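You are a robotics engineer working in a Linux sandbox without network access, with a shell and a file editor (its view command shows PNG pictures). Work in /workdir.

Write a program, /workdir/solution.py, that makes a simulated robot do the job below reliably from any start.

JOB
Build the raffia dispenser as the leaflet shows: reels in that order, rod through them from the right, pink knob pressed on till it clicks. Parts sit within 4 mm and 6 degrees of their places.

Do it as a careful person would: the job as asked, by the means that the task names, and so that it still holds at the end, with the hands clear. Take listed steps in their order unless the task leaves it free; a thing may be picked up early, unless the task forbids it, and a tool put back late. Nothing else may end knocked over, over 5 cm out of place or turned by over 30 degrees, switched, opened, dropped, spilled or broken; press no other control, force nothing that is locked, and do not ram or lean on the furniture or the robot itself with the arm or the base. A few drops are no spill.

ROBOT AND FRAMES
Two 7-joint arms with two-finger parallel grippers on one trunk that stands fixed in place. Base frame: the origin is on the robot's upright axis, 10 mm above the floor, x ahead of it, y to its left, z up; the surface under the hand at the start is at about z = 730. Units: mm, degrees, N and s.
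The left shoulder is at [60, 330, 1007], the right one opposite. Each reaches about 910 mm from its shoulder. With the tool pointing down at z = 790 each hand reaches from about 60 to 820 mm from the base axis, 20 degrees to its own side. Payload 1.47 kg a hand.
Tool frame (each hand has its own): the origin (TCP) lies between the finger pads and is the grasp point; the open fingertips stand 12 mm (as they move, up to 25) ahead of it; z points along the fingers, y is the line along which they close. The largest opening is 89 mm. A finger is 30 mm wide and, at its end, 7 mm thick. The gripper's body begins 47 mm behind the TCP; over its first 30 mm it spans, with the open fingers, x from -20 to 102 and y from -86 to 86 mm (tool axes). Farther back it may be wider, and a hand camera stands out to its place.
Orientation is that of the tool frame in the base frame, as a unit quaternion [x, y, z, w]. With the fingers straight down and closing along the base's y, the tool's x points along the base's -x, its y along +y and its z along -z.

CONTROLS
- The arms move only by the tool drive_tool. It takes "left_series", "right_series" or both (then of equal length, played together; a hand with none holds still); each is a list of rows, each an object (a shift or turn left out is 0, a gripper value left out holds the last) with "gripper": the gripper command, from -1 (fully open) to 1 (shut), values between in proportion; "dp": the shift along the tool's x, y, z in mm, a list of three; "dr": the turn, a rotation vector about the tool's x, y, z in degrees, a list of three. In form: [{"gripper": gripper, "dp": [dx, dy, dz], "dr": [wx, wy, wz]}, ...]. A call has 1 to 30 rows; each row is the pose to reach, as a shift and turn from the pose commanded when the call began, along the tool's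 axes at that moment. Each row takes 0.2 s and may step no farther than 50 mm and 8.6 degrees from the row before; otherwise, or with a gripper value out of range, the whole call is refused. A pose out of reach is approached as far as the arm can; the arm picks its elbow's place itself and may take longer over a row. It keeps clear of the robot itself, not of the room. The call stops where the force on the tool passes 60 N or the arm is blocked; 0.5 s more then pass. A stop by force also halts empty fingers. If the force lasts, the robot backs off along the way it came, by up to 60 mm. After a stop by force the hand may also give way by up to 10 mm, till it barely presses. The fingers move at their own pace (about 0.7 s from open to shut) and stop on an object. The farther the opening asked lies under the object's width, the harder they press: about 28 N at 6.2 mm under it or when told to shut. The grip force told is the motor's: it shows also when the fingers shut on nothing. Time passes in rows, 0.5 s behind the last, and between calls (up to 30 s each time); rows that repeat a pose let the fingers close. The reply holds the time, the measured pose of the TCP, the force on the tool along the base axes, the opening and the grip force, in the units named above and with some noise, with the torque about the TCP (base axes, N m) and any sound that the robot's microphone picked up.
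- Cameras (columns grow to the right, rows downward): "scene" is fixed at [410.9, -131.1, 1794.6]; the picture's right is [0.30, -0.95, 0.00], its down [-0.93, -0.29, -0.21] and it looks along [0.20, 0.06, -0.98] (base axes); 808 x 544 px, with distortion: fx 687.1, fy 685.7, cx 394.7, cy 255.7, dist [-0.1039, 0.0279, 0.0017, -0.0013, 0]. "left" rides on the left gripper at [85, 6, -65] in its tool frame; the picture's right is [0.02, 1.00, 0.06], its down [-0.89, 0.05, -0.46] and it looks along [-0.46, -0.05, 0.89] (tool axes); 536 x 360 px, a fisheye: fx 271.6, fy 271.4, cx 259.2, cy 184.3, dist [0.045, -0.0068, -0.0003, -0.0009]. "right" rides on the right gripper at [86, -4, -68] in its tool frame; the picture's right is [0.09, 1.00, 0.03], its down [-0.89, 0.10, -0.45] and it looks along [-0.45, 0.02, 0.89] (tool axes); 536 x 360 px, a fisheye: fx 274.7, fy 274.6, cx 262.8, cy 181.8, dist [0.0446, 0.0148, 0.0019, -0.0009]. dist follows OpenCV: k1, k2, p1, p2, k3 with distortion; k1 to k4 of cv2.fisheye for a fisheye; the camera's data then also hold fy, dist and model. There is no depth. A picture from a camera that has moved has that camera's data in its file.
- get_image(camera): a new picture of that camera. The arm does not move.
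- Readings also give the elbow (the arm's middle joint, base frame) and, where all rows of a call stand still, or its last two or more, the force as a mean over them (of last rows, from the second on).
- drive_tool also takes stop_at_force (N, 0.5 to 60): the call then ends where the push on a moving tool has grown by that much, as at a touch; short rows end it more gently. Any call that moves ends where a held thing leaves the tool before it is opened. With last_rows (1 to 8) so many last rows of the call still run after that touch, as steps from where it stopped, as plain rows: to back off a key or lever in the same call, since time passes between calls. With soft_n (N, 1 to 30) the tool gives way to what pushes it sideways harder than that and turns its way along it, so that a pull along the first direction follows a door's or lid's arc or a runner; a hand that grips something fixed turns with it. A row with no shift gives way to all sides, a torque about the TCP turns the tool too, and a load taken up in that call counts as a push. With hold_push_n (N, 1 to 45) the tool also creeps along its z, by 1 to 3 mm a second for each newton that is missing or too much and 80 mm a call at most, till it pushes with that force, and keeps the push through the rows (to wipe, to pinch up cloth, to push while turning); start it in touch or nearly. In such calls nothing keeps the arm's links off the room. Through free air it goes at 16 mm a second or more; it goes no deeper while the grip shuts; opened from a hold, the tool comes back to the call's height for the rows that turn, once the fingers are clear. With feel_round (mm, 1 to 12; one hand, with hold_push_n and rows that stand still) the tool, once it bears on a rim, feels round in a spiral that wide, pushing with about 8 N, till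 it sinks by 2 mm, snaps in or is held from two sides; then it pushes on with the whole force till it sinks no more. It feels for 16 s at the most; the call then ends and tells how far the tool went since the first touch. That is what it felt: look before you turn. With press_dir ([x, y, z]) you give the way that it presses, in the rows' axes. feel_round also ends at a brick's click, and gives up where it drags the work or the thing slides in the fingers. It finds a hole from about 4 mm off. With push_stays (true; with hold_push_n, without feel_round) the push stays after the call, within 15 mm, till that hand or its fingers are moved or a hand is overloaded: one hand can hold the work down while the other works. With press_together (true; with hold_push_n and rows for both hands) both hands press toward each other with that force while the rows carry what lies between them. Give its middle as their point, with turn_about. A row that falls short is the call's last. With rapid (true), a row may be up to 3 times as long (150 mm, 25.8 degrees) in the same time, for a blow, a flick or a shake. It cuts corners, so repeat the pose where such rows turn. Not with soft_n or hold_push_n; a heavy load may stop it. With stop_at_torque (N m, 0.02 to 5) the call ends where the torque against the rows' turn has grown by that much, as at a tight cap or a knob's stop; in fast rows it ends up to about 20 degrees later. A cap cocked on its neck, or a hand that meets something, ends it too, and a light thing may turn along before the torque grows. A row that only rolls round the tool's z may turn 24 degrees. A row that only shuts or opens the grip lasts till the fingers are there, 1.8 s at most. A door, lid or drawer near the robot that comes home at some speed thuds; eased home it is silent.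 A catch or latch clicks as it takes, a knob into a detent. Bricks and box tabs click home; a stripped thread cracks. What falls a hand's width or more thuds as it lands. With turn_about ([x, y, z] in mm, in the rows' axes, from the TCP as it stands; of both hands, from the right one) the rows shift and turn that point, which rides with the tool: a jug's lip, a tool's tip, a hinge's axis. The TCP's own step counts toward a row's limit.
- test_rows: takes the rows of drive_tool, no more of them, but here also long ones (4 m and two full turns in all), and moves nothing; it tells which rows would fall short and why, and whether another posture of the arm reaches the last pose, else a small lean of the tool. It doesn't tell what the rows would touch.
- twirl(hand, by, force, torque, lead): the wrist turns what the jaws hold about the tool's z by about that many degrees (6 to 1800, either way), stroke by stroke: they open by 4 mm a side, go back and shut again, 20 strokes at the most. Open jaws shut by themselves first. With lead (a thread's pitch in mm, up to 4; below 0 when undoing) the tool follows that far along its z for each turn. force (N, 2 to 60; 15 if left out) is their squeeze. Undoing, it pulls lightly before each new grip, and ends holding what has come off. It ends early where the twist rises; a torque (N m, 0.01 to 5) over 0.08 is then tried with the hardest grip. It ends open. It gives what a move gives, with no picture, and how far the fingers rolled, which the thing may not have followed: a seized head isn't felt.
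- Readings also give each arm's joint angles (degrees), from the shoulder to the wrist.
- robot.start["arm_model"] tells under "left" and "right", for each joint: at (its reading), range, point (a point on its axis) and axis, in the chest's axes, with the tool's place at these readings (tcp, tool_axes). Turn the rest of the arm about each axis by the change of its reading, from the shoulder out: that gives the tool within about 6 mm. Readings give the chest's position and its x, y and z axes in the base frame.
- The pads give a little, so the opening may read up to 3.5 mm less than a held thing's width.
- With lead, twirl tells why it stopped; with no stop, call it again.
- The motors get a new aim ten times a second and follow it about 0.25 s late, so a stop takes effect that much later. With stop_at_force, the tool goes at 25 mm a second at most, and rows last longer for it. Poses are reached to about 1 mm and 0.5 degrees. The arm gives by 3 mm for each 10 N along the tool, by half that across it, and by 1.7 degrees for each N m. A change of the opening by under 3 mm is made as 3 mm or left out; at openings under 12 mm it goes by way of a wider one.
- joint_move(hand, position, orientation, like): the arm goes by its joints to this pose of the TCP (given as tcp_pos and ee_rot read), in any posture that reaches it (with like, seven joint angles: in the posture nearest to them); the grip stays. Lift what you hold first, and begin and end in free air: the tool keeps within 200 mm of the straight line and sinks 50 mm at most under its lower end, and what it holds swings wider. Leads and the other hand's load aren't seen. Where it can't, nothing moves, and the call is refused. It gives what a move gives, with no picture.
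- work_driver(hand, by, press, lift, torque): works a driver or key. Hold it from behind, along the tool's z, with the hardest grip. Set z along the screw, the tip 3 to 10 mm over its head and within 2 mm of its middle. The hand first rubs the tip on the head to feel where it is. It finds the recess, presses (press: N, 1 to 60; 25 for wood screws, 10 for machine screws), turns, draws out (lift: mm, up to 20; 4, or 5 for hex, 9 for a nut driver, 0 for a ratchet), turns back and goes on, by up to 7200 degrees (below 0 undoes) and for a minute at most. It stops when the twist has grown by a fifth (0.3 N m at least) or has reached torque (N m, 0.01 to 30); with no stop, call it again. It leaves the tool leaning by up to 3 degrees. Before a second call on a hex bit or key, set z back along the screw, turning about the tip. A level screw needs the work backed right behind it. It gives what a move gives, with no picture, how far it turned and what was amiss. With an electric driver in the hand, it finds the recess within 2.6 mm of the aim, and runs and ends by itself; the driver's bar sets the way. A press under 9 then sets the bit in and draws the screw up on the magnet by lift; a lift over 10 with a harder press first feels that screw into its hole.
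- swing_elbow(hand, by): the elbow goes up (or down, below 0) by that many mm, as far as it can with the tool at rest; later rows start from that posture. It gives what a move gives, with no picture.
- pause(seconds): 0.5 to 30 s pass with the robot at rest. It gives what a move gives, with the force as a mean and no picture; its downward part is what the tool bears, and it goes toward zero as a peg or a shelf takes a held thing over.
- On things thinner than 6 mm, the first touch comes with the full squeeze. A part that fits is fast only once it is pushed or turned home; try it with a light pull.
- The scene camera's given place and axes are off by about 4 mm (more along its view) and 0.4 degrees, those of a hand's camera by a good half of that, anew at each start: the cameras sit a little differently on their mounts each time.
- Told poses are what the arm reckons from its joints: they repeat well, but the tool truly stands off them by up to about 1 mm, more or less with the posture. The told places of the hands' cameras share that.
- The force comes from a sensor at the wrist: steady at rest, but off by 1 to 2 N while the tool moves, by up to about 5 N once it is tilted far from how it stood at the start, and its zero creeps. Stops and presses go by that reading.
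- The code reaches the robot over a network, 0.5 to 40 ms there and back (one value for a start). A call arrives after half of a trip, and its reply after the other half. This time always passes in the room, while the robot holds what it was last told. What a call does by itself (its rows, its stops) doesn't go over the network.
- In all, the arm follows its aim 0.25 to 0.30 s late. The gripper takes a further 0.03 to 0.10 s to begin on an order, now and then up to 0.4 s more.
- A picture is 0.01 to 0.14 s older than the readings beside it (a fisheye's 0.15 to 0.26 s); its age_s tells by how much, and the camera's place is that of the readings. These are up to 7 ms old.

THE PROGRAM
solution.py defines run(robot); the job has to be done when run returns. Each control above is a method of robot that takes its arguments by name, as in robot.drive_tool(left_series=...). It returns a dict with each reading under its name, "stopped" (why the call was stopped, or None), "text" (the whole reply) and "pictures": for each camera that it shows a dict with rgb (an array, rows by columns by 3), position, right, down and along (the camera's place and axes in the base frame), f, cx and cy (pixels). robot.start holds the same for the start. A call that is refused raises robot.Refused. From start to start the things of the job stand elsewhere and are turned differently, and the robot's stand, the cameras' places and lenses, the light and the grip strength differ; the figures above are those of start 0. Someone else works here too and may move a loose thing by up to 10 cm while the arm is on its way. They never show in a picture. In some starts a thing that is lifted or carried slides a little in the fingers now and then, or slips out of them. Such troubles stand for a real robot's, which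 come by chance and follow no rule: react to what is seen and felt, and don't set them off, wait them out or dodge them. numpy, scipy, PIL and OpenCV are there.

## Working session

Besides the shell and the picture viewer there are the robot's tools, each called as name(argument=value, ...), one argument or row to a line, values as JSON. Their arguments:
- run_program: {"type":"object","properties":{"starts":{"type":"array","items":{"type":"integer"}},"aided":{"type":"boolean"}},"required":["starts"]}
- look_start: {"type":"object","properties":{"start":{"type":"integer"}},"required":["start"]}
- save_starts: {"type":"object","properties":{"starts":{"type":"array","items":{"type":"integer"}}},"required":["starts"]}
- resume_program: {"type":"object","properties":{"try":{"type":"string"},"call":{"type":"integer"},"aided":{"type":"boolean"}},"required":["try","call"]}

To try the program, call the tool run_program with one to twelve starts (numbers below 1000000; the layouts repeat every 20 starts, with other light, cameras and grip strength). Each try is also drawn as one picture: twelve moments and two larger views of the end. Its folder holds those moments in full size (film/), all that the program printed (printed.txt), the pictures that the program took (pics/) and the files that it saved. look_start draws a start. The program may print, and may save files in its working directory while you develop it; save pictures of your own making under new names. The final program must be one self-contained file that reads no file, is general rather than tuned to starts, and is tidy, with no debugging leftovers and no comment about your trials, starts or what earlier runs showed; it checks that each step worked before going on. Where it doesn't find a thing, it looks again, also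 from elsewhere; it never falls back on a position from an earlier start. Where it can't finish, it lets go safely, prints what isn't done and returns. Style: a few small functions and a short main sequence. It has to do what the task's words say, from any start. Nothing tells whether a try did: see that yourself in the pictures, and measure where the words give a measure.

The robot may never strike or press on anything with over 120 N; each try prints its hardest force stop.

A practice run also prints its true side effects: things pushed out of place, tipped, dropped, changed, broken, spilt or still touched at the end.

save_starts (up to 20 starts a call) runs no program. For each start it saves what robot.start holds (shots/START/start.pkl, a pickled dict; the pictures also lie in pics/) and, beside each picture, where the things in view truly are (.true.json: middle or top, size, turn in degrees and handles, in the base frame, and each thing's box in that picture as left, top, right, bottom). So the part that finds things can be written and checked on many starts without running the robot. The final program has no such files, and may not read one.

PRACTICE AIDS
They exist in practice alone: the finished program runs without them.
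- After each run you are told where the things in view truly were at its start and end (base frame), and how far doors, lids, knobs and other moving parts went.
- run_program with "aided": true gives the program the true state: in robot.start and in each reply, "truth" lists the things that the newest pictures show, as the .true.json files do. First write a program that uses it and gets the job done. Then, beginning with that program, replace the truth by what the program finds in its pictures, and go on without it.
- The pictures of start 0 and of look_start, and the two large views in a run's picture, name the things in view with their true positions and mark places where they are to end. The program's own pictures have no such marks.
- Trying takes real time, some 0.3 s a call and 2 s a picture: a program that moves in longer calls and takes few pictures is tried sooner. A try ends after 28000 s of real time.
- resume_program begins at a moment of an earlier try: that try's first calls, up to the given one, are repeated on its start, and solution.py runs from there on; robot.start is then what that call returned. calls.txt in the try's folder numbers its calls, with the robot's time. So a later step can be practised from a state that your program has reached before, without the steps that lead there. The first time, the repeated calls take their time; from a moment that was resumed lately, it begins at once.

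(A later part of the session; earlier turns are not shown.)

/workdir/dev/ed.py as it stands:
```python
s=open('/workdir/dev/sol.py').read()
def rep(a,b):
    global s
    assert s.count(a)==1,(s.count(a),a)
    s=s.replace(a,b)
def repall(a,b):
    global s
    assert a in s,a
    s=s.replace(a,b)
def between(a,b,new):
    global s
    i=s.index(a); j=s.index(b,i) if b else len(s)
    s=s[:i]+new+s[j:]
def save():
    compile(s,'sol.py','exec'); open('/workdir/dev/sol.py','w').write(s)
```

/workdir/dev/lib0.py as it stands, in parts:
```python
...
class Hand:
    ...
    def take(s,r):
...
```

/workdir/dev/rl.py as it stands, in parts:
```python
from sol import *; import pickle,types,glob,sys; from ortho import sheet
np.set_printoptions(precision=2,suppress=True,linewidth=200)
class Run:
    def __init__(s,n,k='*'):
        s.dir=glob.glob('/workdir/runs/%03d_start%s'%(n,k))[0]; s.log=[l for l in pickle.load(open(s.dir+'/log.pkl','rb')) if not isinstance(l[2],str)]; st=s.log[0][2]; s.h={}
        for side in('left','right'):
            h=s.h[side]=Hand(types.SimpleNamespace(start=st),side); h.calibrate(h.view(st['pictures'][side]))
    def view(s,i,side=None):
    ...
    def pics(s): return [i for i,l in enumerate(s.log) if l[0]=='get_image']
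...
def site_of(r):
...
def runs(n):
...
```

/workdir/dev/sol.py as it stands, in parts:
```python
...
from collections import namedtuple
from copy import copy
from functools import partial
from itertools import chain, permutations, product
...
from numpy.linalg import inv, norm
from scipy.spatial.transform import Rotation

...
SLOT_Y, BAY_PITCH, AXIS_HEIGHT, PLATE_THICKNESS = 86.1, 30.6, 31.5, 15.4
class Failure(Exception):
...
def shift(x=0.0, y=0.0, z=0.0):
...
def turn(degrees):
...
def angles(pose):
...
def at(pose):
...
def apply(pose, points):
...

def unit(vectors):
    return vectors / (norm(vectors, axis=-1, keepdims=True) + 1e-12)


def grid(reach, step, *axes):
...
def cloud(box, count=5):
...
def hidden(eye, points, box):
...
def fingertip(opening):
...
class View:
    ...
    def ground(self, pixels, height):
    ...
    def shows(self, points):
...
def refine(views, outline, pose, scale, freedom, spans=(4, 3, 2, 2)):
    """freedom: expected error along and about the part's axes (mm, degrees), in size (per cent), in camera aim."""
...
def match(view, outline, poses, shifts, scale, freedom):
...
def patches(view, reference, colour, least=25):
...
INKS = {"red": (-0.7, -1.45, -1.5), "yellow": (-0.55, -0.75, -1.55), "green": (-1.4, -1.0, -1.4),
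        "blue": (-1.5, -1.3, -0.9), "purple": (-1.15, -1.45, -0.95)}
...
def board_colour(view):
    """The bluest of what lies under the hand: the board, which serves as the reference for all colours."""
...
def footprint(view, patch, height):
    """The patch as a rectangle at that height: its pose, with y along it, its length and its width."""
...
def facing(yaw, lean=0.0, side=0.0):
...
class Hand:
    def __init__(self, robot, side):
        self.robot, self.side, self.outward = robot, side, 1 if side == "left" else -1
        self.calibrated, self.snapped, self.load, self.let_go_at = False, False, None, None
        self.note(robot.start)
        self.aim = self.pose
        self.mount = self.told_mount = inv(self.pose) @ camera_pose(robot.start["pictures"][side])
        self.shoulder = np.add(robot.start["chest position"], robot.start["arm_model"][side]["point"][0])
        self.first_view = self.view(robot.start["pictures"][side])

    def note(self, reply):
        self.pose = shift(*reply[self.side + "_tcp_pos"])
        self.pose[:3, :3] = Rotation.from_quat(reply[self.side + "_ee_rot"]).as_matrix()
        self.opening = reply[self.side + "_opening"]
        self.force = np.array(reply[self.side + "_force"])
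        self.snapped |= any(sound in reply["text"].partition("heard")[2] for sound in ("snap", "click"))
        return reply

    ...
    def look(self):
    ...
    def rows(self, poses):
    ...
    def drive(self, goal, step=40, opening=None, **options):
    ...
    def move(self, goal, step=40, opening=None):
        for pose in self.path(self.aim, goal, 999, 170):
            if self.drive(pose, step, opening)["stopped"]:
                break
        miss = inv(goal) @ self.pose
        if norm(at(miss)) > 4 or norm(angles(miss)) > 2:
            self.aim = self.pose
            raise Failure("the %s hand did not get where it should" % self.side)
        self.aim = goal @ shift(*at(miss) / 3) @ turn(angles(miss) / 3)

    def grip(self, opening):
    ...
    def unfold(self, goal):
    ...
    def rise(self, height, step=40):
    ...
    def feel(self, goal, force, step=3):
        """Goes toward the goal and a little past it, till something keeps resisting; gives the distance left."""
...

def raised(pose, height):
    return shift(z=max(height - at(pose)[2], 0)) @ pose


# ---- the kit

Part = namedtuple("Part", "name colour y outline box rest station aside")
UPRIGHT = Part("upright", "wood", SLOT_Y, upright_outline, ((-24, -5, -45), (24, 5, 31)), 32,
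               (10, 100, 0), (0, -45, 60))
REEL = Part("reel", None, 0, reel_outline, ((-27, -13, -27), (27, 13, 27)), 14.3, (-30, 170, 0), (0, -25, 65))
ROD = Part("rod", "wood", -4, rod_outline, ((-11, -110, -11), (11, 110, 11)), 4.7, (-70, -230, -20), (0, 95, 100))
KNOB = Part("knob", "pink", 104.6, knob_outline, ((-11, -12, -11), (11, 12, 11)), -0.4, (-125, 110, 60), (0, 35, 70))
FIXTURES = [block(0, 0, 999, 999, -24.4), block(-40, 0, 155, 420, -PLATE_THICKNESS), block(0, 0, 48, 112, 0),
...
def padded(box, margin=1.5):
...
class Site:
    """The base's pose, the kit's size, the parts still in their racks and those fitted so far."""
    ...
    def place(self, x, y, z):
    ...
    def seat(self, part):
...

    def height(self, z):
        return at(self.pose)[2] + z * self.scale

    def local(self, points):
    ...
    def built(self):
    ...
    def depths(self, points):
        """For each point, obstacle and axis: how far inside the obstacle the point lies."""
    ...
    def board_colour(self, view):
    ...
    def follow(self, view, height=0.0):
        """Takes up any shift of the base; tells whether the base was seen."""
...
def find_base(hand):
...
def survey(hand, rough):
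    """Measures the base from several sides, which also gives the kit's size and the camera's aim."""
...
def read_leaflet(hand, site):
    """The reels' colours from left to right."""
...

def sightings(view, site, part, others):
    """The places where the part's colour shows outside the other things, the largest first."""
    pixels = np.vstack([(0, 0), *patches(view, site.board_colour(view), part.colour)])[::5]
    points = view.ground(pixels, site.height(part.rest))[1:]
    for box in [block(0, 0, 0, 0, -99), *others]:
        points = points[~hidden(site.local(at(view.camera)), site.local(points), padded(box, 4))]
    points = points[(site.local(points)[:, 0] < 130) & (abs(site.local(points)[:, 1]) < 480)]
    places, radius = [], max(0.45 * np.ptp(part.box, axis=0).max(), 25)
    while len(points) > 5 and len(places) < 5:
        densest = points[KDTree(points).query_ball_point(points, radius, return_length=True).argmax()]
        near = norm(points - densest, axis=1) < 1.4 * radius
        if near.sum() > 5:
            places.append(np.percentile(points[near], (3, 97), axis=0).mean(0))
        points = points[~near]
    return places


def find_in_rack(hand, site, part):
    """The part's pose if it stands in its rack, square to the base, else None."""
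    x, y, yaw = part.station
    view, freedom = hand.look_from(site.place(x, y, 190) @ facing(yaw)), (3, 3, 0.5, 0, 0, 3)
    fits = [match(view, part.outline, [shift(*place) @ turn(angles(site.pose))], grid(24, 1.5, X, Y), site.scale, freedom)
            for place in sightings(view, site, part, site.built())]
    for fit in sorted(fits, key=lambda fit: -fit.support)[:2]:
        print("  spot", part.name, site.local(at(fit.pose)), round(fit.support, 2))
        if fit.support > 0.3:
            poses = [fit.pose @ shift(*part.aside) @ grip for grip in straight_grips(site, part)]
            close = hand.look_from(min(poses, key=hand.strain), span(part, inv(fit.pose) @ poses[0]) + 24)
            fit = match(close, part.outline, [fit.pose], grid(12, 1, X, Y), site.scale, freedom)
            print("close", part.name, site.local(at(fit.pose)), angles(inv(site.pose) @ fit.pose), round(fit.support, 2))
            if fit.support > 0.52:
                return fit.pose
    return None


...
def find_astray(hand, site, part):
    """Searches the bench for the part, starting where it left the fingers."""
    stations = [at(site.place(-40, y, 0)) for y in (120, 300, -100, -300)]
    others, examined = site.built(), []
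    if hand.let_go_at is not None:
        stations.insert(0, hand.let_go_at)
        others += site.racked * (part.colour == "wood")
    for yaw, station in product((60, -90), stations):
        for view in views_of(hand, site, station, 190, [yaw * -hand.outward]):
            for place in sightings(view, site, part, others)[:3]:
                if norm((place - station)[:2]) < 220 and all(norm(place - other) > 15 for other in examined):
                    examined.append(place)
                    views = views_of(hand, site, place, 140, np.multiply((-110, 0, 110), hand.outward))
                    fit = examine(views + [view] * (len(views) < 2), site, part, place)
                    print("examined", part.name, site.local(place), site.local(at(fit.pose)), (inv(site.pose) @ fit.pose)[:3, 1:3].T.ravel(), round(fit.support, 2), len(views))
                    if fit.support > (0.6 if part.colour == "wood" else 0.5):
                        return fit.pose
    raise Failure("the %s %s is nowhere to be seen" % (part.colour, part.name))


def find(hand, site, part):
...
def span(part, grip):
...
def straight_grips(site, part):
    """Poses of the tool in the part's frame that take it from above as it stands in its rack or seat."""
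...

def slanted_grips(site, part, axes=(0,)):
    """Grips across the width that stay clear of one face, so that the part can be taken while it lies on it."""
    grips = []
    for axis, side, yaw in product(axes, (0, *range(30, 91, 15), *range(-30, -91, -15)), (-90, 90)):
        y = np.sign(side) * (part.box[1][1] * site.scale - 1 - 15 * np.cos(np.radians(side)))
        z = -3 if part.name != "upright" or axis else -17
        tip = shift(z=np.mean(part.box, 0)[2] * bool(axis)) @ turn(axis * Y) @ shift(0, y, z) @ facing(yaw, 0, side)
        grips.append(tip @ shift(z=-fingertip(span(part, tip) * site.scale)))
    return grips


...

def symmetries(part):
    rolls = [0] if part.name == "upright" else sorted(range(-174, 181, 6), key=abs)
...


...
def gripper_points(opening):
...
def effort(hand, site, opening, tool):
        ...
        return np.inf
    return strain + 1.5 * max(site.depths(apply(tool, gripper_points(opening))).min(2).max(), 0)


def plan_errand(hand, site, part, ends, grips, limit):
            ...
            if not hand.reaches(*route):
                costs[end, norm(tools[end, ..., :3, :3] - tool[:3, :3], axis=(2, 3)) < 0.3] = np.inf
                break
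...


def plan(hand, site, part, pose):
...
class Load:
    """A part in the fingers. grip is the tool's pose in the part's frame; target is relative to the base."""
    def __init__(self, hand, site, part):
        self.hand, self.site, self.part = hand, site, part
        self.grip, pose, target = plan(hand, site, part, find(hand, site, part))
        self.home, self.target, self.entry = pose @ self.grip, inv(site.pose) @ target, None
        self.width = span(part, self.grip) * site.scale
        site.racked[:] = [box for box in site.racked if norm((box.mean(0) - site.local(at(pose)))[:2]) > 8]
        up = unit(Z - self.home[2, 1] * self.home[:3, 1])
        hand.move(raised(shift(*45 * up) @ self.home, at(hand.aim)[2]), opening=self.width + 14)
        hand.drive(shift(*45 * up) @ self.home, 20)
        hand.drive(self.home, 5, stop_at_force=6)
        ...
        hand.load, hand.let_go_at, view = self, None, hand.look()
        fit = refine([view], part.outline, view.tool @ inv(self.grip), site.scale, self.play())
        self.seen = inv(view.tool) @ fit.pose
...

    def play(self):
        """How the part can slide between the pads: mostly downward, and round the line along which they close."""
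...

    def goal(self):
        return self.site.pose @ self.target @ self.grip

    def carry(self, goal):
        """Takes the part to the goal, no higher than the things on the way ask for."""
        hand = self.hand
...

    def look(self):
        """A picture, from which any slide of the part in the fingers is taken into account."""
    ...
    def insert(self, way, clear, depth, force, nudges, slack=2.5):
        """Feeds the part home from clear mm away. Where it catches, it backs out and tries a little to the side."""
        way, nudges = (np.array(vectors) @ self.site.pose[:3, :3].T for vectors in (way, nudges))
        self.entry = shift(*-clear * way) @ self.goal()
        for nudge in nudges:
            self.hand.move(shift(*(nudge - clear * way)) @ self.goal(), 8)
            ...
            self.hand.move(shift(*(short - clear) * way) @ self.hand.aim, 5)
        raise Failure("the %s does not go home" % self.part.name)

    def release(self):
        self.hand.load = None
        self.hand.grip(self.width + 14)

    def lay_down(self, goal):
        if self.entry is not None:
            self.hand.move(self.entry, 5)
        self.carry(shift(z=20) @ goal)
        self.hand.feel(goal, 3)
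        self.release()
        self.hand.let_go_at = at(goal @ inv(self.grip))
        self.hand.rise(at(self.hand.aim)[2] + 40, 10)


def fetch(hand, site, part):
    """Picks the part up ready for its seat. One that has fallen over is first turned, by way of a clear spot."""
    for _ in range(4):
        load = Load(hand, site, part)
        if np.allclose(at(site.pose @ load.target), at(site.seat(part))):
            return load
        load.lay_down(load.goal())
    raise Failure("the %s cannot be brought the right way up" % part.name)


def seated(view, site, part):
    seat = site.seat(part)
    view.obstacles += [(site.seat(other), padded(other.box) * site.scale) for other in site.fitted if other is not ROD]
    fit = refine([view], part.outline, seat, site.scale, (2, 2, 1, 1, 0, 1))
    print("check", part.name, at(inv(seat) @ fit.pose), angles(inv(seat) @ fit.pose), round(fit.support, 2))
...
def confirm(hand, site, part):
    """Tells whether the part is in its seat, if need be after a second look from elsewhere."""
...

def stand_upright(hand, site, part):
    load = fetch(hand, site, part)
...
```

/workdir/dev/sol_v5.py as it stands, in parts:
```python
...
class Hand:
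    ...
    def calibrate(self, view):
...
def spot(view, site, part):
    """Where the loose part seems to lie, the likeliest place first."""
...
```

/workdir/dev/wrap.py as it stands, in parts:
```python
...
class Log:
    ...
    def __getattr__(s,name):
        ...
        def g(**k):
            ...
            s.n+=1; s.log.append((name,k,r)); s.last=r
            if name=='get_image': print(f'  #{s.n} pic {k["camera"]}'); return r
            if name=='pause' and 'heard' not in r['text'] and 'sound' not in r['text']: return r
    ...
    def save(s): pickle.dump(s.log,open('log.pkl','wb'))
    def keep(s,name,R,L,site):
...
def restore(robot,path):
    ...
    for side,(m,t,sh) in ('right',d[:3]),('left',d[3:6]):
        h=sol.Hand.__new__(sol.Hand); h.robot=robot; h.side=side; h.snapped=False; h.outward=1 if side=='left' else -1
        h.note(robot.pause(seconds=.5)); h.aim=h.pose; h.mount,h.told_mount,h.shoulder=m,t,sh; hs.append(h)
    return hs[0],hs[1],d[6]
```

```bash
cd /workdir/dev && cat > e.py <<'EOF'
from ed import *
rep('from copy import copy\nfrom functools import partial','from contextlib import suppress\nfrom copy import copy\nfrom functools import cache, partial')
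rep('from scipy.spatial.transform','from scipy.spatial import KDTree\nfrom scipy.spatial.transform')
rep('''        for pose in self.path(self.aim, goal, 999, 170):
            if self.drive(pose, step, opening)["stopped"]:
                break
        miss = inv(goal) @ self.pose
        if norm(at(miss)) > 4 or''','''        stopped = any(self.drive(pose, step, opening)["stopped"] for pose in self.path(self.aim, goal, 999, 170))
        miss = inv(goal) @ self.pose
        if stopped or norm(at(miss)) > 4 or''')
rep('''        self.calibrated, self.snapped, self.load, self.let_go_at = False, False, None, None
''','''        self.calibrated, self.snapped, self.load, self.let_go_at, self.missed = False, False, None, None, []
''')
rep('''        self.force = np.array''','''        self.holding = self.opening > 3 and reply[self.side + "_gripper_force"] > 5
        self.force = np.array''')
rep('''    def height(self, z):''','''    def clear_spot(self, part, tilt=0):
        y, lowest = (180, part.box[0][1]) if tilt else (280, part.box[0][2])
        return self.place(-40, y if part is KNOB else -y, 1.5 - PLATE_THICKNESS - lowest) @ turn(tilt * X)

    def height(self, z):''')
between('def slanted_grips','def symmetries','''def slanted_grips(site, part):
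    """Grips by the rim that stay clear of one face, so that the part can be taken while it lies on that face."""
    grips, lines = [], [(-17, 0), (-7, 90), (-7, -90)] if part.name == "upright" else [(-3, 0)]
    for (z, roll), side, yaw in product(lines, (0, 30, -30, 45, -45, 60, -60, 75, -75, 90, -90), (-90, 90)):
        y = np.sign(side) * (part.box[1][1] * site.scale - 1 - 15 * np.cos(np.radians(side)))
        tip = shift(0, y, z) @ turn(roll * Y) @ facing(yaw, 0, side)
        grips.append(tip @ shift(z=-fingertip(span(part, tip) * site.scale)))
    return grips


def errands(site, part):
    """Where the part may be taken, and in which grips: to its seat, or to a clear spot for a better grip."""
    straight, slanted = straight_grips(site, part), slanted_grips(site, part)
    yield site.seat(part), straight
    if part is not ROD:
        yield site.seat(part) if part.name == "upright" else site.clear_spot(part), straight + slanted
        yield site.clear_spot(part, 90), slanted
        yield site.clear_spot(part, -90), slanted


''')
rep('''    return strain + 1.5 * max(site.depths(apply(tool, gripper_points(opening))).min(2).max(), 0)
''','''    depth = max(site.depths(apply(tool, gripper_points(opening))).min(2).max(), 0)
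    return strain + 1.5 * depth + 6 * sum(alike(tool, other) for other in hand.missed)
''')
rep('''costs[end, norm(tools[end, ..., :3, :3] - tool[:3, :3], axis=(2, 3)) < 0.3] = np.inf''','''costs[end, alike(tools[end], tool)] = np.inf''')
rep('''def raised(pose, height):
    return shift(z=max(height - at(pose)[2], 0)) @ pose


''','')
rep('''def unit(vectors):''','''def raised(pose, height):
    return shift(z=max(height - at(pose)[2], 0)) @ pose


def alike(poses, other):
    return norm((poses - other) * (1, 1, 1, 0.02), axis=(-2, -1)) < 0.35


def unit(vectors):''')
between('''        self.grip, pose, target = plan(''','''        fit = refine([view], part.outline, view.tool @ inv(self.grip)''','''        self.grip, pose, target = plan(hand, site, part, find(hand, site, part))
        self.target, self.for_seat = inv(site.pose) @ target, np.allclose(at(target), at(site.seat(part)))
        self.width, self.entry = span(part, self.grip) * site.scale, None
        site.racked[:] = [box for box in site.racked if norm((box.mean(0) - site.local(at(pose)))[:2]) > 8]
        self.take(pose @ self.grip)
        view = hand.look()
''')
rep('''    def play(self):''','''    def take(self, tool):
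        hand, above = self.hand, shift(*45 * unit(Z - tool[2, 1] * tool[:3, 1])) @ tool
        hand.let_go_at = at(tool @ inv(self.grip))
        hand.move(raised(above, at(hand.aim)[2]), opening=self.width + 14)
        hand.move(above, 20)
        hand.drive(tool, 5, stop_at_force=7)
        if norm(at(hand.pose) - at(tool)) < 5:
            hand.grip(0)
        if abs(hand.opening - self.width) > 4:
            hand.missed.append(tool)
            raise Failure("the fingers missed the " + self.part.name)
        hand.load = self

    def play(self):''')
rep('''        way, nudges = (np.array(vectors) @ self.site.pose[:3, :3].T for vectors in (way, nudges))
        self.entry = shift(*-clear * way) @ self.goal()
''','''        self.entry, clear = self.before_goal(np.multiply(way, -clear)), min(clear, self.still_to_go(way) + 3)
        way, nudges = (np.array(vectors) @ self.site.pose[:3, :3].T for vectors in (way, nudges))
''')
rep('''    def carry(self, goal):''','''    def before_goal(self, offset):
        return self.site.pose @ shift(*offset) @ self.target @ self.grip

    def still_to_go(self, way):
        """The distance to the goal if the part is in line with it, else infinity."""
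        rest = (at(self.goal()) - at(self.hand.pose)) @ self.site.pose[:3, :3]
        return rest @ way if norm(np.cross(rest, way)) < 15 and rest @ way > -5 else np.inf

    def carry(self, goal):''')
between('''    def release(self):''','def seated','''    def release(self):
        self.hand.load, self.hand.let_go_at = None, at(self.hand.pose @ inv(self.grip))
        self.hand.grip(self.width + 14)

    def lay_down(self):
        if self.entry is not None:
            self.hand.move(self.entry, 5)
        if self.for_seat:
            self.target[:3, 3] = at(inv(self.site.pose) @ self.site.clear_spot(self.part))
        self.carry(self.goal(20 * Z))
        self.hand.feel(self.goal(), 3)
        self.release()
        self.hand.move(self.goal(40 * Z), 10)


def fetch(hand, site, part):
    """Picks the part up ready for its seat. One that has fallen over is first turned, by way of a clear spot."""
    for _ in range(4):
        load = Load(hand, site, part)
        if load.for_seat:
            return load
        load.lay_down()
    raise Failure("the %s cannot be brought the right way up" % part.name)


# ---- the steps

''')
rep('''    def goal(self):
        return self.site.pose @ self.target @ self.grip

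    def before_goal(self, offset):
''','''    def goal(self, offset=(0, 0, 0)):
''')
between('''        self.entry, clear = self.before_goal''','''        raise Failure("the %s does not go home"''','''        self.entry, clear = self.goal(-clear * way), min(clear, self.still_to_go(way) + 3)
        for nudge in nudges:
            self.hand.move(self.goal(nudge - clear * way), 8)
            short = self.hand.feel(self.goal(nudge), force)
            print("insert", self.part.name, nudge, round(short, 1))
            if short > slack:
                self.look()
                short = (at(self.goal()) - at(self.hand.pose)) @ self.site.pose[:3, :3] @ way
            if short <= slack or self.hand.snapped:
                return
            clear = max(depth, short) + 4
            self.hand.move(shift(*self.site.pose[:3, :3] @ way * (short - clear)) @ self.hand.aim, 5)
''')
between('def stand_upright',None,'''def both_ways(*nudges):
    return [np.zeros(3)] + [sign * nudge for nudge in nudges for sign in (1, -1)]


def stand_upright(hand, site, part):
    load = fetch(hand, site, part)
    load.carry(load.goal(50 * Z))
    site.follow(load.look())
    load.insert(-Z, 40, 13, 10, both_ways(1.2 * Y, 2 * X, 2.4 * Y, 4 * X, 3.8 * Y, 5.2 * Y), 4)
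    load.release()


def lay_reel(hand, site, part):
    load = fetch(hand, site, part)
    load.carry(load.goal(76 * Z))
    site.follow(load.look())
    load.insert(-Z, 64, 17, 7, both_ways(-1.5 * Y, -3 * Y), 4)
    load.release()


def thread_rod(hand, site, part):
    load, clear = fetch(hand, site, part), 204 * site.scale
    if load.still_to_go(Y) > clear:
        load.carry(load.goal(10 * Z - (clear + 12) * Y))
        load.look()
    load.insert(Y, clear, 0, 4, both_ways(3 * Z, 6 * Z, 3 * X))
    load.release()


def drive_both(hands, ways, count):
    paths = [[shift(*way * (row + 1) / count) @ hand.aim for row in range(count)] for hand, way in zip(hands, ways)]
    reply = hands[0].robot.drive_tool(**{hand.side + "_series": hand.rows(path) for hand, path in zip(hands, paths)})
    for hand, path in zip(hands, paths):
        hand.note(reply)
        hand.aim = hand.pose if reply["stopped"] else path[-1]


def press_together(hands, along, force):
    """Presses till the knob snaps on or the force is reached, steering so that the rod stays in place; eases off."""
    homes, reply = [at(hand.pose) - 0.5 * along for hand in hands], hands[0].robot.pause(seconds=0.5)
    for hand in hands:
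        hand.note(reply)
        hand.aim = hand.pose
    for _ in range(60):
        if hands[1].snapped or max(norm(hand.force) for hand in hands) > force:
            break
        misses = [0.6 * (home - at(hand.pose)) for hand, home in zip(hands, homes)]
        drive_both(hands, [miss + ((misses[0] - miss) @ along - hand.outward) * along
                           for hand, miss in zip(hands, misses)], 1)
        print("press", np.array([hand.force @ along for hand in hands]), *[at(hand.pose) - home for hand, home in zip(hands, homes)])
    drive_both(hands, [at(hand.pose) - at(hand.aim) + 0.6 * hand.outward * along for hand in hands], 12)
    print("eased", np.array([hand.force @ along for hand in hands]), *[at(hand.pose) - home for hand, home in zip(hands, homes)])
    for hand in hands:
        hand.aim = hand.pose


def touch_end(hand, site, y, force):
    """Brings the side of the shut fingers against the end of the axle, which is at y."""
    along = hand.outward * site.pose[:3, 1]
    end = shift(*15 * along) @ site.place(0, y, AXIS_HEIGHT)
    tool = min((end @ facing(-90, lean) @ shift(z=-15) for lean in range(0, 31, 5)), key=hand.strain)
    hand.move(shift(*(90 * Z + 14 * along)) @ tool, opening=0)
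    hand.move(shift(*14 * along) @ tool, 15)
    print("touch", hand.feel(tool, force, 2))


def withdraw(hands, site):
    for hand in hands:
        hand.move(shift(*10 * hand.outward * site.pose[:3, 1]) @ hand.aim, 10)
        hand.rise(site.height(130))


def start_knob(right, left, site):
    own = copy(site)
    load = fetch(left, own, KNOB)
    if load.still_to_go(-Y) > 20:
        load.carry(load.goal(60 * Y))
        load.carry(load.goal(60 * Z - 10 * Y))
        own.follow(load.look(), 1)
        load.carry(load.goal(30 * Y))
    touch_end(right, site, ROD.y - 111, 2)
    left.snapped = False
    load.insert(-Y, 24, 16, 3, both_ways(2.5 * Z, 2.5 * X, 5 * Z), 5)
    press_together((right, left), site.pose[:3, 1], 10)
    load.release()
    withdraw((right, left), site)
    return own


def press_knob(right, left, site, part):
    """The right hand backs the rod while the left one starts the knob and then pushes it till it clicks."""
    right.move(site.place(0, -300, 140) @ facing(-90))
    own = start_knob(right, left, site)
    for force in 48, 54:
        if not left.snapped:
            touch_end(right, site, ROD.y - 111, 2)
            touch_end(left, own, part.y + 14, 3)
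            press_together((right, left), site.pose[:3, 1], force)
            withdraw((right, left), site)
    left.move(site.place(-100, 400, 220) @ facing(200))


def recover(hand, site):
    """Lets go safely and takes the hand out of the way."""
    hand.note(hand.robot.pause(seconds=0.5))
    hand.aim = hand.pose
    with suppress(Failure):
        if hand.load:
            hand.load.lay_down()
    hand.load = None
    if hand.holding:
        hand.grip(hand.opening + 14)
    with suppress(Failure):
        hand.rise(site.height(170), 15)
    hand.unfold(site.place(-120, 175 + 225 * hand.outward, 240) @ facing(30 + 30 * hand.outward))


def fit_part(step, hands, site, part):
    """Does the step, over again if need be, till the part is seen in its seat."""
    trouble = "it is not in its seat"
    for _ in range(6):
        try:
            step(*hands, site, part)
        except (Failure, hands[0].robot.Refused) as failure:
            print("RETRY", part.name, failure)
            trouble = failure
            for hand in reversed(hands):
                recover(hand, site)
        if confirm(hands[0], site, part):
            site.fitted.append(part)
            hands[0].let_go_at = None
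            return
    raise Failure("the %s %s could not be fitted: %s" % (part.colour, part.name, trouble))


def steps(right, left, order):
    yield from ((stand_upright, [right], UPRIGHT._replace(y=y)) for y in (-SLOT_Y, SLOT_Y))
    yield from ((lay_reel, [right], REEL._replace(colour=colour, y=(2 - bay) * BAY_PITCH)) for bay, colour in enumerate(order))
    yield thread_rod, [right], ROD
    yield press_knob, [right, left], KNOB


def run(robot):
    right, left = Hand(robot, "right"), Hand(robot, "left")
    rough = find_base(right)
    left.unfold(shift(320, at(rough)[1] + 600, 1060) @ facing(45))
    site = survey(right, rough)
    for step, hands, part in steps(right, left, read_leaflet(right, site)):
        robot.keep(str(len(site.fitted)), right, left, site)
        fit_part(step, hands, site, part)
    if not left.snapped:
        raise Failure("no click of the knob was heard")
''')
save()
EOF
python e.py && cat > e2.py <<'EOF'
s=open('wrap.py').read()
s=s.replace("h.snapped=False;","h.snapped=False; h.calibrated=True; h.load=h.let_go_at=None; h.missed=[];")
s=s.replace("    return hs[0],hs[1],d[6]","    site=d[6]; site.fitted=[{'rod':sol.ROD}.get(p.name,p) for p in site.fitted]\n    return hs[0],hs[1],site")
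s=s.replace("            if name=='get_image':","            if name=='test_rows':\n                if 'every row' not in r['text']: print('  test',r['text'][:150])\n                return r\n            if name=='get_image':")
open('wrap.py','w').write(s)
s=open('rl.py').read()
s=s.replace("h=s.h[side]=Hand(types.SimpleNamespace(start=st),side); h.calibrate(h.view(st['pictures'][side]))","with contextlib.redirect_stdout(io.StringIO()): s.h[side]=Hand(types.SimpleNamespace(start=st),side)").replace("import pickle,types","import io,contextlib,pickle,types")
open('rl.py','w').write(s)
EOF
python e2.py; cat > t10.py <<'E'
# nominal station views of run 12 through the new sightings; planner offline
from rl import *
import time
for r in runs(12):
    L=open(r.dir+'/out.txt').read().split('KEEP')[1:]
    if len(L)<9: continue
    site=site_of(r); parts=[p for _,_,p in steps(0,0,list(INKS))]; o=[]
    for l,part in zip(L,parts):
        n=int(l.split()[1]); i=[j for j in r.pics() if j>n][0]; v=r.view(i)
        S=sightings(v,site,part,site.built())
        fits=sorted([match(v, part.outline, [shift(*p) @ turn(angles(site.pose))], grid(24, 1.5, X, Y), site.scale, (3,3,.5,0,0,3)) for p in S],key=lambda f:-f.support)
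        T=[t for t in r.log[i][2]['truth'] if part.name in t['name'] and (part.name!='reel' or part.colour in t['name'])]
        o.append(part.name[:3]+' '+' '.join('%.2f/%d'%(f.support,min(norm((t['centre']-at(f.pose))[:2]) for t in T)) for f in fits[:3]))
        site.racked[:]=[b for b in site.racked if norm((b.mean(0)-site.local(at(fits[0].pose)))[:2])>8]
        site.fitted.append(part)
    print(r.dir[-2:],len(site.racked),' | '.join(o))
E
time python t10.py
```

```text
22 0 upr 0.90/1 0.89/0 0.56/162 | upr 0.92/0 0.55/114 0.51/168 | ree 0.78/0 | ree 0.74/0 0.30/395 | ree 0.65/0 | ree 0.57/1 | ree 0.76/0 | rod 0.68/0 0.52/349 0.24/208 | kno 0.66/1
25 0 upr 0.91/0 0.89/0 0.44/180 | upr 0.94/0 0.33/129 0.27/53 | ree 0.72/0 | ree 0.69/0 0.30/390 | ree 0.72/0 | ree 0.91/0 | ree 0.72/0 | rod 0.92/1 0.76/232 0.41/357 | kno 0.82/1
26 1 upr 0.89/1 0.81/1 0.54/164 | upr 0.88/1 0.48/169 0.42/129 | ree 0.71/1 | ree 0.66/1 0.29/394 | ree 0.70/1 | ree 0.73/1 | ree 0.74/1 | rod 0.56/72 0.52/173 0.47/331 | kno 0.68/1
28 1 upr 0.93/0 0.86/0 0.65/156 | upr 0.89/1 0.62/156 0.27/166 | ree 0.73/0 | ree 0.70/0 0.20/393 | ree 0.67/0 | ree 0.47/3 | ree 0.73/1 | rod 0.81/0 0.55/249 0.09/336 | kno 0.64/0
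29 0 upr 0.91/1 0.86/1 0.55/166 | upr 0.90/1 0.56/171 0.31/184 | ree 0.69/0 | ree 0.76/0 0.32/393 | ree 0.60/1 | ree 0.58/2 | ree 0.64/0 | rod 0.85/0 0.47/341 0.22/195 | kno 0.68/2
33 1 upr 0.92/0 0.92/0 0.50/179 | upr 0.84/0 0.53/218 0.39/119 | ree 0.75/0 | ree 0.88/0 0.30/388 0.26/389 | ree 0.64/0 | ree 0.90/0 | ree 0.81/0 | rod 0.85/1 0.51/258 0.44/326 | kno 0.70/1
35 0 upr 0.92/1 0.84/0 0.44/111 | upr 0.84/0 0.54/156 0.42/163 | ree 0.65/0 | ree 0.68/0 0.23/400 | ree 0.62/1 | ree 0.59/1 | ree 0.75/0 | rod 0.85/0 0.54/240 0.52/351 | kno 0.59/0
36 1 upr 0.91/0 0.90/1 0.39/129 | upr 0.91/0 0.36/129 0.20/50 | ree 0.78/0 | ree 0.74/0 0.31/384 0.29/391 | ree 0.69/1 | ree 0.88/0 | ree 0.73/0 | rod 0.78/1 0.52/296 0.39/187 | kno 0.64/0
37 1 upr 0.91/0 0.90/0 0.60/166 | upr 0.93/0 0.55/165 0.36/173 | ree 0.71/0 | ree 0.81/1 0.29/388 0.26/393 | ree 0.62/1 | ree 0.88/1 | ree 0.70/0 | rod 1.00/214 0.87/1 0.57/324 | kno 0.63/0
38 0 upr 0.92/1 0.90/1 0.51/165 | upr 0.91/1 0.45/166 0.42/173 | ree 0.72/1 | ree 0.81/0 0.30/392 | ree 0.53/3 | ree 0.84/1 | ree 0.76/1 | rod 0.82/0 0.57/342 0.27/195 | kno 0.65/0
real	0m37.216s
user	0m36.767s
sys	0m0.771s
```

```bash
cd /workdir/dev && for n in upright rod reel knob; do echo $n $(grep -h "^close $n" ../runs/01[124]*/out.txt | awk '{print $NF}' | sort -n | head -8); done; grep -h "^close rod" ../runs/012*/out.txt; cat > e.py <<'EOF'
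from ed import *
between('def sightings','def find_in_rack','''def sightings(view, site, part, others):
    """The places near the hand where the part's colour shows outside the other things, the largest first."""
    pixels = np.vstack([(0, 0), *patches(view, site.board_colour(view), part.colour)])[::5]
    points = view.ground(pixels, site.height(part.rest))
    points = points[(site.local(points)[:, 0] < 130) & (norm((points - at(view.tool))[:, :2], axis=1) < 260)]
    for box in others:
        points = points[~hidden(site.local(at(view.camera)), site.local(points), padded(box, 4))]
    places, length = [], np.ptp(part.box, axis=0).max()
    while len(points) > 5 and len(places) < 4:
        middle = points[KDTree(points).query_ball_point(points, 25, return_length=True).argmax()]
        for _ in range(4):
            near = norm(points - middle, axis=1) < 0.55 * length + 6
            extent = np.percentile(points[near], (2, 98), axis=0)
            middle = extent.mean(0)
        if near.sum() > 5 and norm(extent[1] - extent[0]) > 0.4 * length:
            places.append(middle)
        points = points[~near]
    return places


''')
rep('"name colour y outline box rest station aside"','"name colour y outline sure box rest station aside"')
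rep('upright_outline, ((-24','upright_outline, 0.66, ((-24')
rep('reel_outline, ((','reel_outline, 0.5, ((')
rep('rod_outline, ((','rod_outline, 0.62, ((')
rep('knob_outline, ((','knob_outline, 0.52, ((')
rep('if fit.support > 0.52:\n                return fit.pose','if fit.support > part.sure:\n                return fit.pose')
rep('(0.6 if part.colour == "wood" else 0.5)','part.sure')
rep('if norm((place - station)[:2]) < 220 and all','if all')
rep('site.local(at(pose)))[:2]) > 8]','site.local(at(pose)))[:2]) > 14]')
save()
EOF
python e.py; python t10.py
```

```text
upright 0.24 0.25 0.27 0.3 0.39 0.41 0.43 0.55
rod 0.84 0.84 0.87 0.88 0.88 0.88 0.89 0.9
reel 0.58 0.61 0.61 0.62 0.63 0.64 0.64 0.64
knob 0.39 0.39 0.39 0.41 0.43 0.45 0.69 0.7
close rod [-125.75 -262.53    4.32] [0. 0. 0.] 0.88
close rod [-124.67 -263.28    4.56] [0.  0.  0.1] 0.88
close rod [-125.66 -262.97    4.71] [ 0.    0.   -0.19] 0.9
close rod [-126.29 -259.8     4.38] [ 0.    0.   -0.08] 0.9
close rod [-123.99 -264.06    4.4 ] [0.   0.   0.28] 0.96
close rod [-126.78 -263.03    4.47] [ 0.    0.   -0.24] 0.92
close rod [-125.44 -263.53    4.75] [ 0.    0.   -0.04] 0.84
close rod [-126.26 -262.65    4.52] [ 0.    0.   -0.27] 0.88
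close rod [-124.64 -264.09    4.5 ] [0.  0.  0.2] 0.94
close rod [-126.42 -261.61    4.37] [ 0.    0.   -0.11] 0.91
22 0 upr 0.90/1 0.89/0 0.42/126 | upr 0.92/0 0.57/169 0.52/114 | ree 0.78/0 | ree 0.71/0 | ree 0.65/0 | ree 0.67/0 | ree 0.67/0 | rod 0.69/0 0.60/161 | kno 0.66/1
25 2 upr 0.91/0 0.91/0 0.38/129 | upr 0.94/0 0.55/194 0.34/129 | ree 0.72/0 | ree 0.69/0 | ree 0.72/0 | ree 0.93/0 | ree 0.72/0 | rod 0.41/168 0.23/24 | kno 0.82/1
26 1 upr 0.89/1 0.81/1 0.55/164 | upr 0.89/1 0.49/169 0.38/129 | ree 0.71/1 | ree 0.67/1 | ree 0.70/1 | ree 0.75/1 | ree 0.77/1 | rod 0.56/73 0.30/150 | kno 0.68/1
28 2 upr 0.93/0 0.85/0 0.52/156 | upr 0.89/1 0.55/156 0.28/166 | ree 0.75/0 | ree 0.70/0 | ree 0.69/0 | ree 0.47/3 | ree 0.71/1 | rod 0.05/95 | kno 0.64/0
29 1 upr 0.91/0 0.86/1 0.53/166 | upr 0.90/1 0.57/171 0.41/132 | ree 0.72/0 | ree 0.78/0 | ree 0.61/1 | ree 0.57/2 | ree 0.64/0 | rod 0.51/257 0.38/25 | kno 0.68/2
33 2 upr 0.92/0 0.92/0 0.45/187 | upr 0.85/0 0.39/119 0.36/181 | ree 0.75/0 | ree 0.88/0 | ree 0.65/0 | ree 0.90/0 | ree 0.81/0 | rod 0.63/160 0.51/258 0.11/102 | kno 0.66/1
35 1 upr 0.92/1 0.83/0 0.41/123 | upr 0.84/0 0.42/163 0.25/54 | ree 0.66/0 | ree 0.67/0 | ree 0.64/1 | ree 0.57/0 | ree 0.69/0 | rod 0.58/156 0.05/94 | kno 0.61/0
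36 1 upr 0.90/1 0.89/0 0.65/166 | upr 0.91/0 0.53/187 0.31/129 | ree 0.76/0 | ree 0.74/0 | ree 0.67/1 | ree 0.88/0 | ree 0.73/0 | rod 0.59/83 0.38/137 | kno 0.64/0
37 1 upr 0.91/0 0.90/0 0.60/165 | upr 0.93/0 0.53/163 0.39/173 | ree 0.70/0 | ree 0.81/1 | ree 0.63/1 | ree 0.88/1 | ree 0.67/0 | rod 0.50/80 0.22/146 | kno 0.63/0
38 1 upr 0.92/1 0.90/1 0.51/165 | upr 0.91/1 0.45/166 0.23/93 | ree 0.64/1 | ree 0.81/0 | ree 0.64/1 | ree 0.86/1 | ree 0.73/1 | rod 0.54/86 0.21/135 | kno 0.67/0
```

```bash
cd /workdir/dev && grep -h "^close upright" ../runs/01[124]*/out.txt | awk '{print $NF}' | sort -n | head -16 | xargs; cat > e.py <<'EOF'
from ed import *
between('def sightings','def find_in_rack','''def sightings(view, site, part, others):
    """The places near the hand where the part's colour shows outside the other things, the largest first."""
    places, length, height = [], np.ptp(part.box, axis=0).max(), site.height(part.rest)
    for patch in sorted(patches(view, site.board_colour(view), part.colour), key=len, reverse=True):
        points = site.local(view.ground(patch, height))
        loose = (points[:, 0] < 130) & (norm((points - site.local(at(view.tool)))[:, :2], axis=1) < 290)
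        for box in others:
            loose &= ~hidden(site.local(at(view.camera)), points, padded(box, 4))
        if loose.sum() > 25:
            pose, extent, _ = footprint(view, patch[loose], height)
            offsets = (0, 0.5, -0.5) if extent > 1.5 * length else (0,) if extent > 0.45 * length else ()
            places += [apply(pose, offset * (extent - length) * Y) for offset in offsets]
    return places


''')
save()
EOF
python e.py; python t10.py
```

```text
0.24 0.25 0.27 0.3 0.39 0.41 0.43 0.55 0.55 0.6 0.78 0.79 0.81 0.81 0.82 0.82
22 0 upr 0.90/1 0.88/0 0.57/170 | upr 0.92/0 0.61/161 0.55/185 | ree 0.79/0 | ree 0.73/0 | ree 0.65/0 | ree 0.85/0 | ree 0.73/0 | rod 0.69/0 0.61/193 | kno 0.66/1
25 0 upr 0.91/0 0.88/0 0.52/165 | upr 0.94/0 0.75/0 0.54/211 | ree 0.74/0 | ree 0.69/0 | ree 0.72/0 | ree 0.91/0 | ree 0.72/0 | rod 0.92/0 0.69/195 | kno 0.82/1
26 0 upr 0.89/1 0.81/1 0.73/396 | upr 0.90/1 0.67/159 0.64/203 | ree 0.70/1 | ree 0.66/1 | ree 0.70/1 | ree 0.75/1 | ree 0.74/1 | rod 0.87/1 0.56/161 | kno 0.68/1
28 1 upr 0.93/0 0.86/0 0.68/157 | upr 0.89/1 0.62/156 0.55/156 | ree 0.74/0 | ree 0.70/0 | ree 0.67/0 | ree 0.85/0 | ree 0.70/1 | rod 0.78/0 | kno 0.64/0
29 0 upr 0.91/0 0.86/1 0.81/173 | upr 0.90/1 0.73/1 0.67/189 | ree 0.69/1 | ree 0.73/0 | ree 0.61/1 | ree 0.57/2 | ree 0.63/0 | rod 0.85/0 | kno 0.68/2
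33 1 upr 0.92/0 0.92/0 0.56/168 | upr 0.84/0 0.78/0 0.45/196 | ree 0.75/0 | ree 0.88/0 | ree 0.65/0 | ree 0.90/0 | ree 0.83/0 | rod 0.84/1 0.47/194 | kno 0.66/1
35 0 upr 0.92/1 0.83/0 0.42/153 | upr 0.84/0 0.42/153 0.39/163 | ree 0.66/1 | ree 0.67/0 | ree 0.62/1 | ree 0.55/1 | ree 0.70/0 | rod 0.85/0 0.76/160 | kno 0.66/1
36 0 upr 0.90/1 0.89/1 0.61/166 | upr 0.91/0 0.69/1 0.53/187 | ree 0.78/0 | ree 0.74/0 | ree 0.67/1 | ree 0.91/0 | ree 0.72/0 | rod 0.79/1 0.42/181 | kno 0.64/0
37 1 upr 0.91/0 0.90/0 0.53/172 | upr 0.93/0 0.53/163 0.50/173 | ree 0.71/0 | ree 0.81/1 | ree 0.62/1 | ree 0.88/1 | ree 0.72/0 | rod 0.94/196 0.86/1 | kno 0.63/0
38 0 upr 0.93/1 0.90/1 0.51/165 | upr 0.91/1 0.56/165 0.50/174 | ree 0.65/1 | ree 0.81/0 | ree 0.53/3 | ree 0.85/1 | ree 0.76/1 | rod 0.83/0 0.75/182 | kno 0.67/0
```

```bash
cd /workdir/dev && grep -h "^close" ../runs/012_start{28,33}/out.txt | cut -c1-45; cat > e.py <<'EOF'
from ed import *
rep('''    for fit in sorted(fits, key=lambda fit: -fit.support)[:2]:
        print("  spot"''','''    for fit in sorted(fits, key=lambda fit: -fit.support * view.shows(apply(fit.pose, cloud(part.box))).mean())[:2]:
        print("  spot"''')
rep('(points[:, 0] < 130) &','(abs(points[:, 0] + 70) < 215) &')
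save()
EOF
python e.py
```

```text
close upright [ 44.9  200.51  31.9 ] [0.   0.
close upright [ 44.85 275.14  31.93] [0.   0.
close reel [-123.85  251.93   14.7 ] [ 0.    
close reel [-125.33  131.64   14.54] [0.   0.
close reel [-125.79  371.93   14.63] [0.   0.
close reel [-125.71  192.05   14.44] [0.   0.
close reel [-126.21  321.47   14.47] [0.   0.
close rod [-126.29 -259.8     4.38] [ 0.    0
close knob [-125.31   71.47   -0.44] [0.   0.
close upright [ 44.87 275.42  31.82] [0.   0.
close upright [ 44.71 200.53  31.82] [0.   0.
close reel [-123.92  251.33   14.73] [ 0.   0
close reel [-125.4   130.79   14.69] [0.   0.
close reel [-126.04  370.63   14.55] [0.   0.
close reel [-125.69  190.21   14.62] [ 0.    
close reel [-125.64  310.37   14.5 ] [0.   0.
close rod [-126.78 -263.03    4.47] [ 0.    0
close knob [-126.41   70.8    -0.44] [0.   0.
```

```bash
cd /workdir/dev && cat > moved.py <<'E'
from rl import *
for r in runs(int(sys.argv[1])):
    last={}
    for i,(n,k,rep) in enumerate(r.log):
        for t in rep.get('truth',[]) if rep.get('pictures') else []:
            if 'upright' in t['name']: continue
            c=np.array(t['centre'])
            if t['name'] in last and 3<norm((c-last[t['name']][1])[:2]) and abs(c[2]-last[t['name']][1][2])<8: print(r.dir[-2:],t['name'],last[t['name']],i,c,t['yaw'],t['tilt'])
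            last[t['name']]=(i,c)
E
python moved.py 12; python moved.py 11
```

```text
22 blue raffia reel (148, array([365.,  -7., 776.])) 156 [424. -79. 773.] -176.0 90
22 end knob (239, array([ 377., -120.,  762.])) 250 [467.  37. 757.] 90.0 90
12 dispenser rod (211, array([ 657., -176.,  803.])) 215 [ 658. -179.  801.] 3.0 90
```

```bash
cd /workdir/dev && cat > t11.py <<'E'
from rl import *
import time
r=Run(12,25); R,L=r.h['right'],r.h['left']; R.reaches=L.reaches=lambda *a:True
for x,y,a,z in (671,-173,-4,755),(457,-300,-6,770),(436,-123,-3,762):
    site=Site(shift(x,y,z)@turn(a*Z),.96); print(x,y)
    homes=[(45,275),(45,200),(-125,370),(-125,130),(-125,250),(-125,190),(-125,310),(-125,-263),(-125,72)]
    for (_,_,part),h in zip(steps(0,0,list(INKS)),homes):
        t=time.time(); print(part.name,end=' '); pose=site.place(*h,part.rest); plan(L if part is KNOB else R,site,part,pose); site.fitted.append(part)
        site.racked[:]=[b for b in site.racked if norm((b.mean(0)-site.local(at(pose)))[:2])>8]
E
time python t11.py
```

```text
671 -173
upright plan 19 [0 0] [1.3  0.88] [(28, 114), (28, 139)]
upright plan 16 [0 0] [0.29 0.29] [(16, 118), (16, 125)]
reel plan 3 [0 2] [0.12 0.11] [(10, 11), (9, 36)]
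reel plan 0 [0 0] [0. 0.] [(0, 26), (0, 39)]
reel plan 0 [0 0] [0. 0.] [(0, 18), (0, 42)]
reel plan 0 [0 0] [0. 0.] [(0, 22), (0, 44)]
reel plan 0 [0 0] [0. 0.] [(0, 14), (0, 47)]
rod plan 0 [0 0] [0.09 0.  ] [(0, 78), (0, 51)]
knob plan 0 [0 4] [0.09 0.7 ] [(0, -43), (12, 129)]
457 -300
upright plan 12 [0 0] [0. 0.] [(0, 112), (0, 152)]
upright plan 12 [0 0] [0. 0.] [(0, 119), (0, 129)]
reel plan 0 [0 0] [0. 0.] [(0, 3), (0, 42)]
reel plan 0 [0 0] [0. 0.] [(0, 24), (0, 46)]
reel plan 0 [0 0] [0. 0.] [(0, 11), (0, 50)]
reel plan 0 [0 0] [0. 0.] [(0, 17), (0, 54)]
reel plan 0 [0 0] [0. 0.] [(0, 6), (0, 58)]
rod plan 0 [0 0] [0.09 0.  ] [(0, 106), (0, 65)]
knob plan 0 [0 0] [0.09 0.  ] [(0, -23), (0, 146)]
436 -123
upright plan 12 [0 0] [0. 0.] [(0, 100), (0, 128)]
upright plan 12 [0 0] [0. 0.] [(0, 104), (0, 110)]
reel plan 0 [0 0] [0. 0.] [(0, -7), (0, 22)]
reel plan 0 [0 0] [0. 0.] [(0, 5), (0, 25)]
reel plan 0 [0 0] [0. 0.] [(0, -2), (0, 28)]
reel plan 0 [0 0] [0. 0.] [(0, 1), (0, 32)]
reel plan 0 [0 0] [0. 0.] [(0, -5), (0, 36)]
rod plan 0 [0 0] [0.09 0.  ] [(0, 87), (0, 42)]
knob plan 0 [0 0] [0.09 0.  ] [(0, -27), (0, 139)]
real	0m8.423s
user	0m8.552s
sys	0m0.080s
```

```bash
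cd /workdir && cat > dev/main_wrapper.py <<'E'
import sys,pickle,traceback; sys.path.insert(0,'/workdir/dev')
import sol
from sol import *
from wrap import Log,restore
def run(robot):
    robot=Log(robot); out=sys.stdout; sys.stdout=open('out.txt','w')
    try: sol.run(robot)
    except Failure as e: print('FAIL',e,file=out)
    except Exception: print(traceback.format_exc()[-400:],file=out)
    finally: robot.save(); sys.stdout.close(); sys.stdout=out
    print(*[l for l in open('out.txt') if l.startswith('RETRY')],end='')
E
cp dev/main_wrapper.py solution.py
```

```text
(no output)
```

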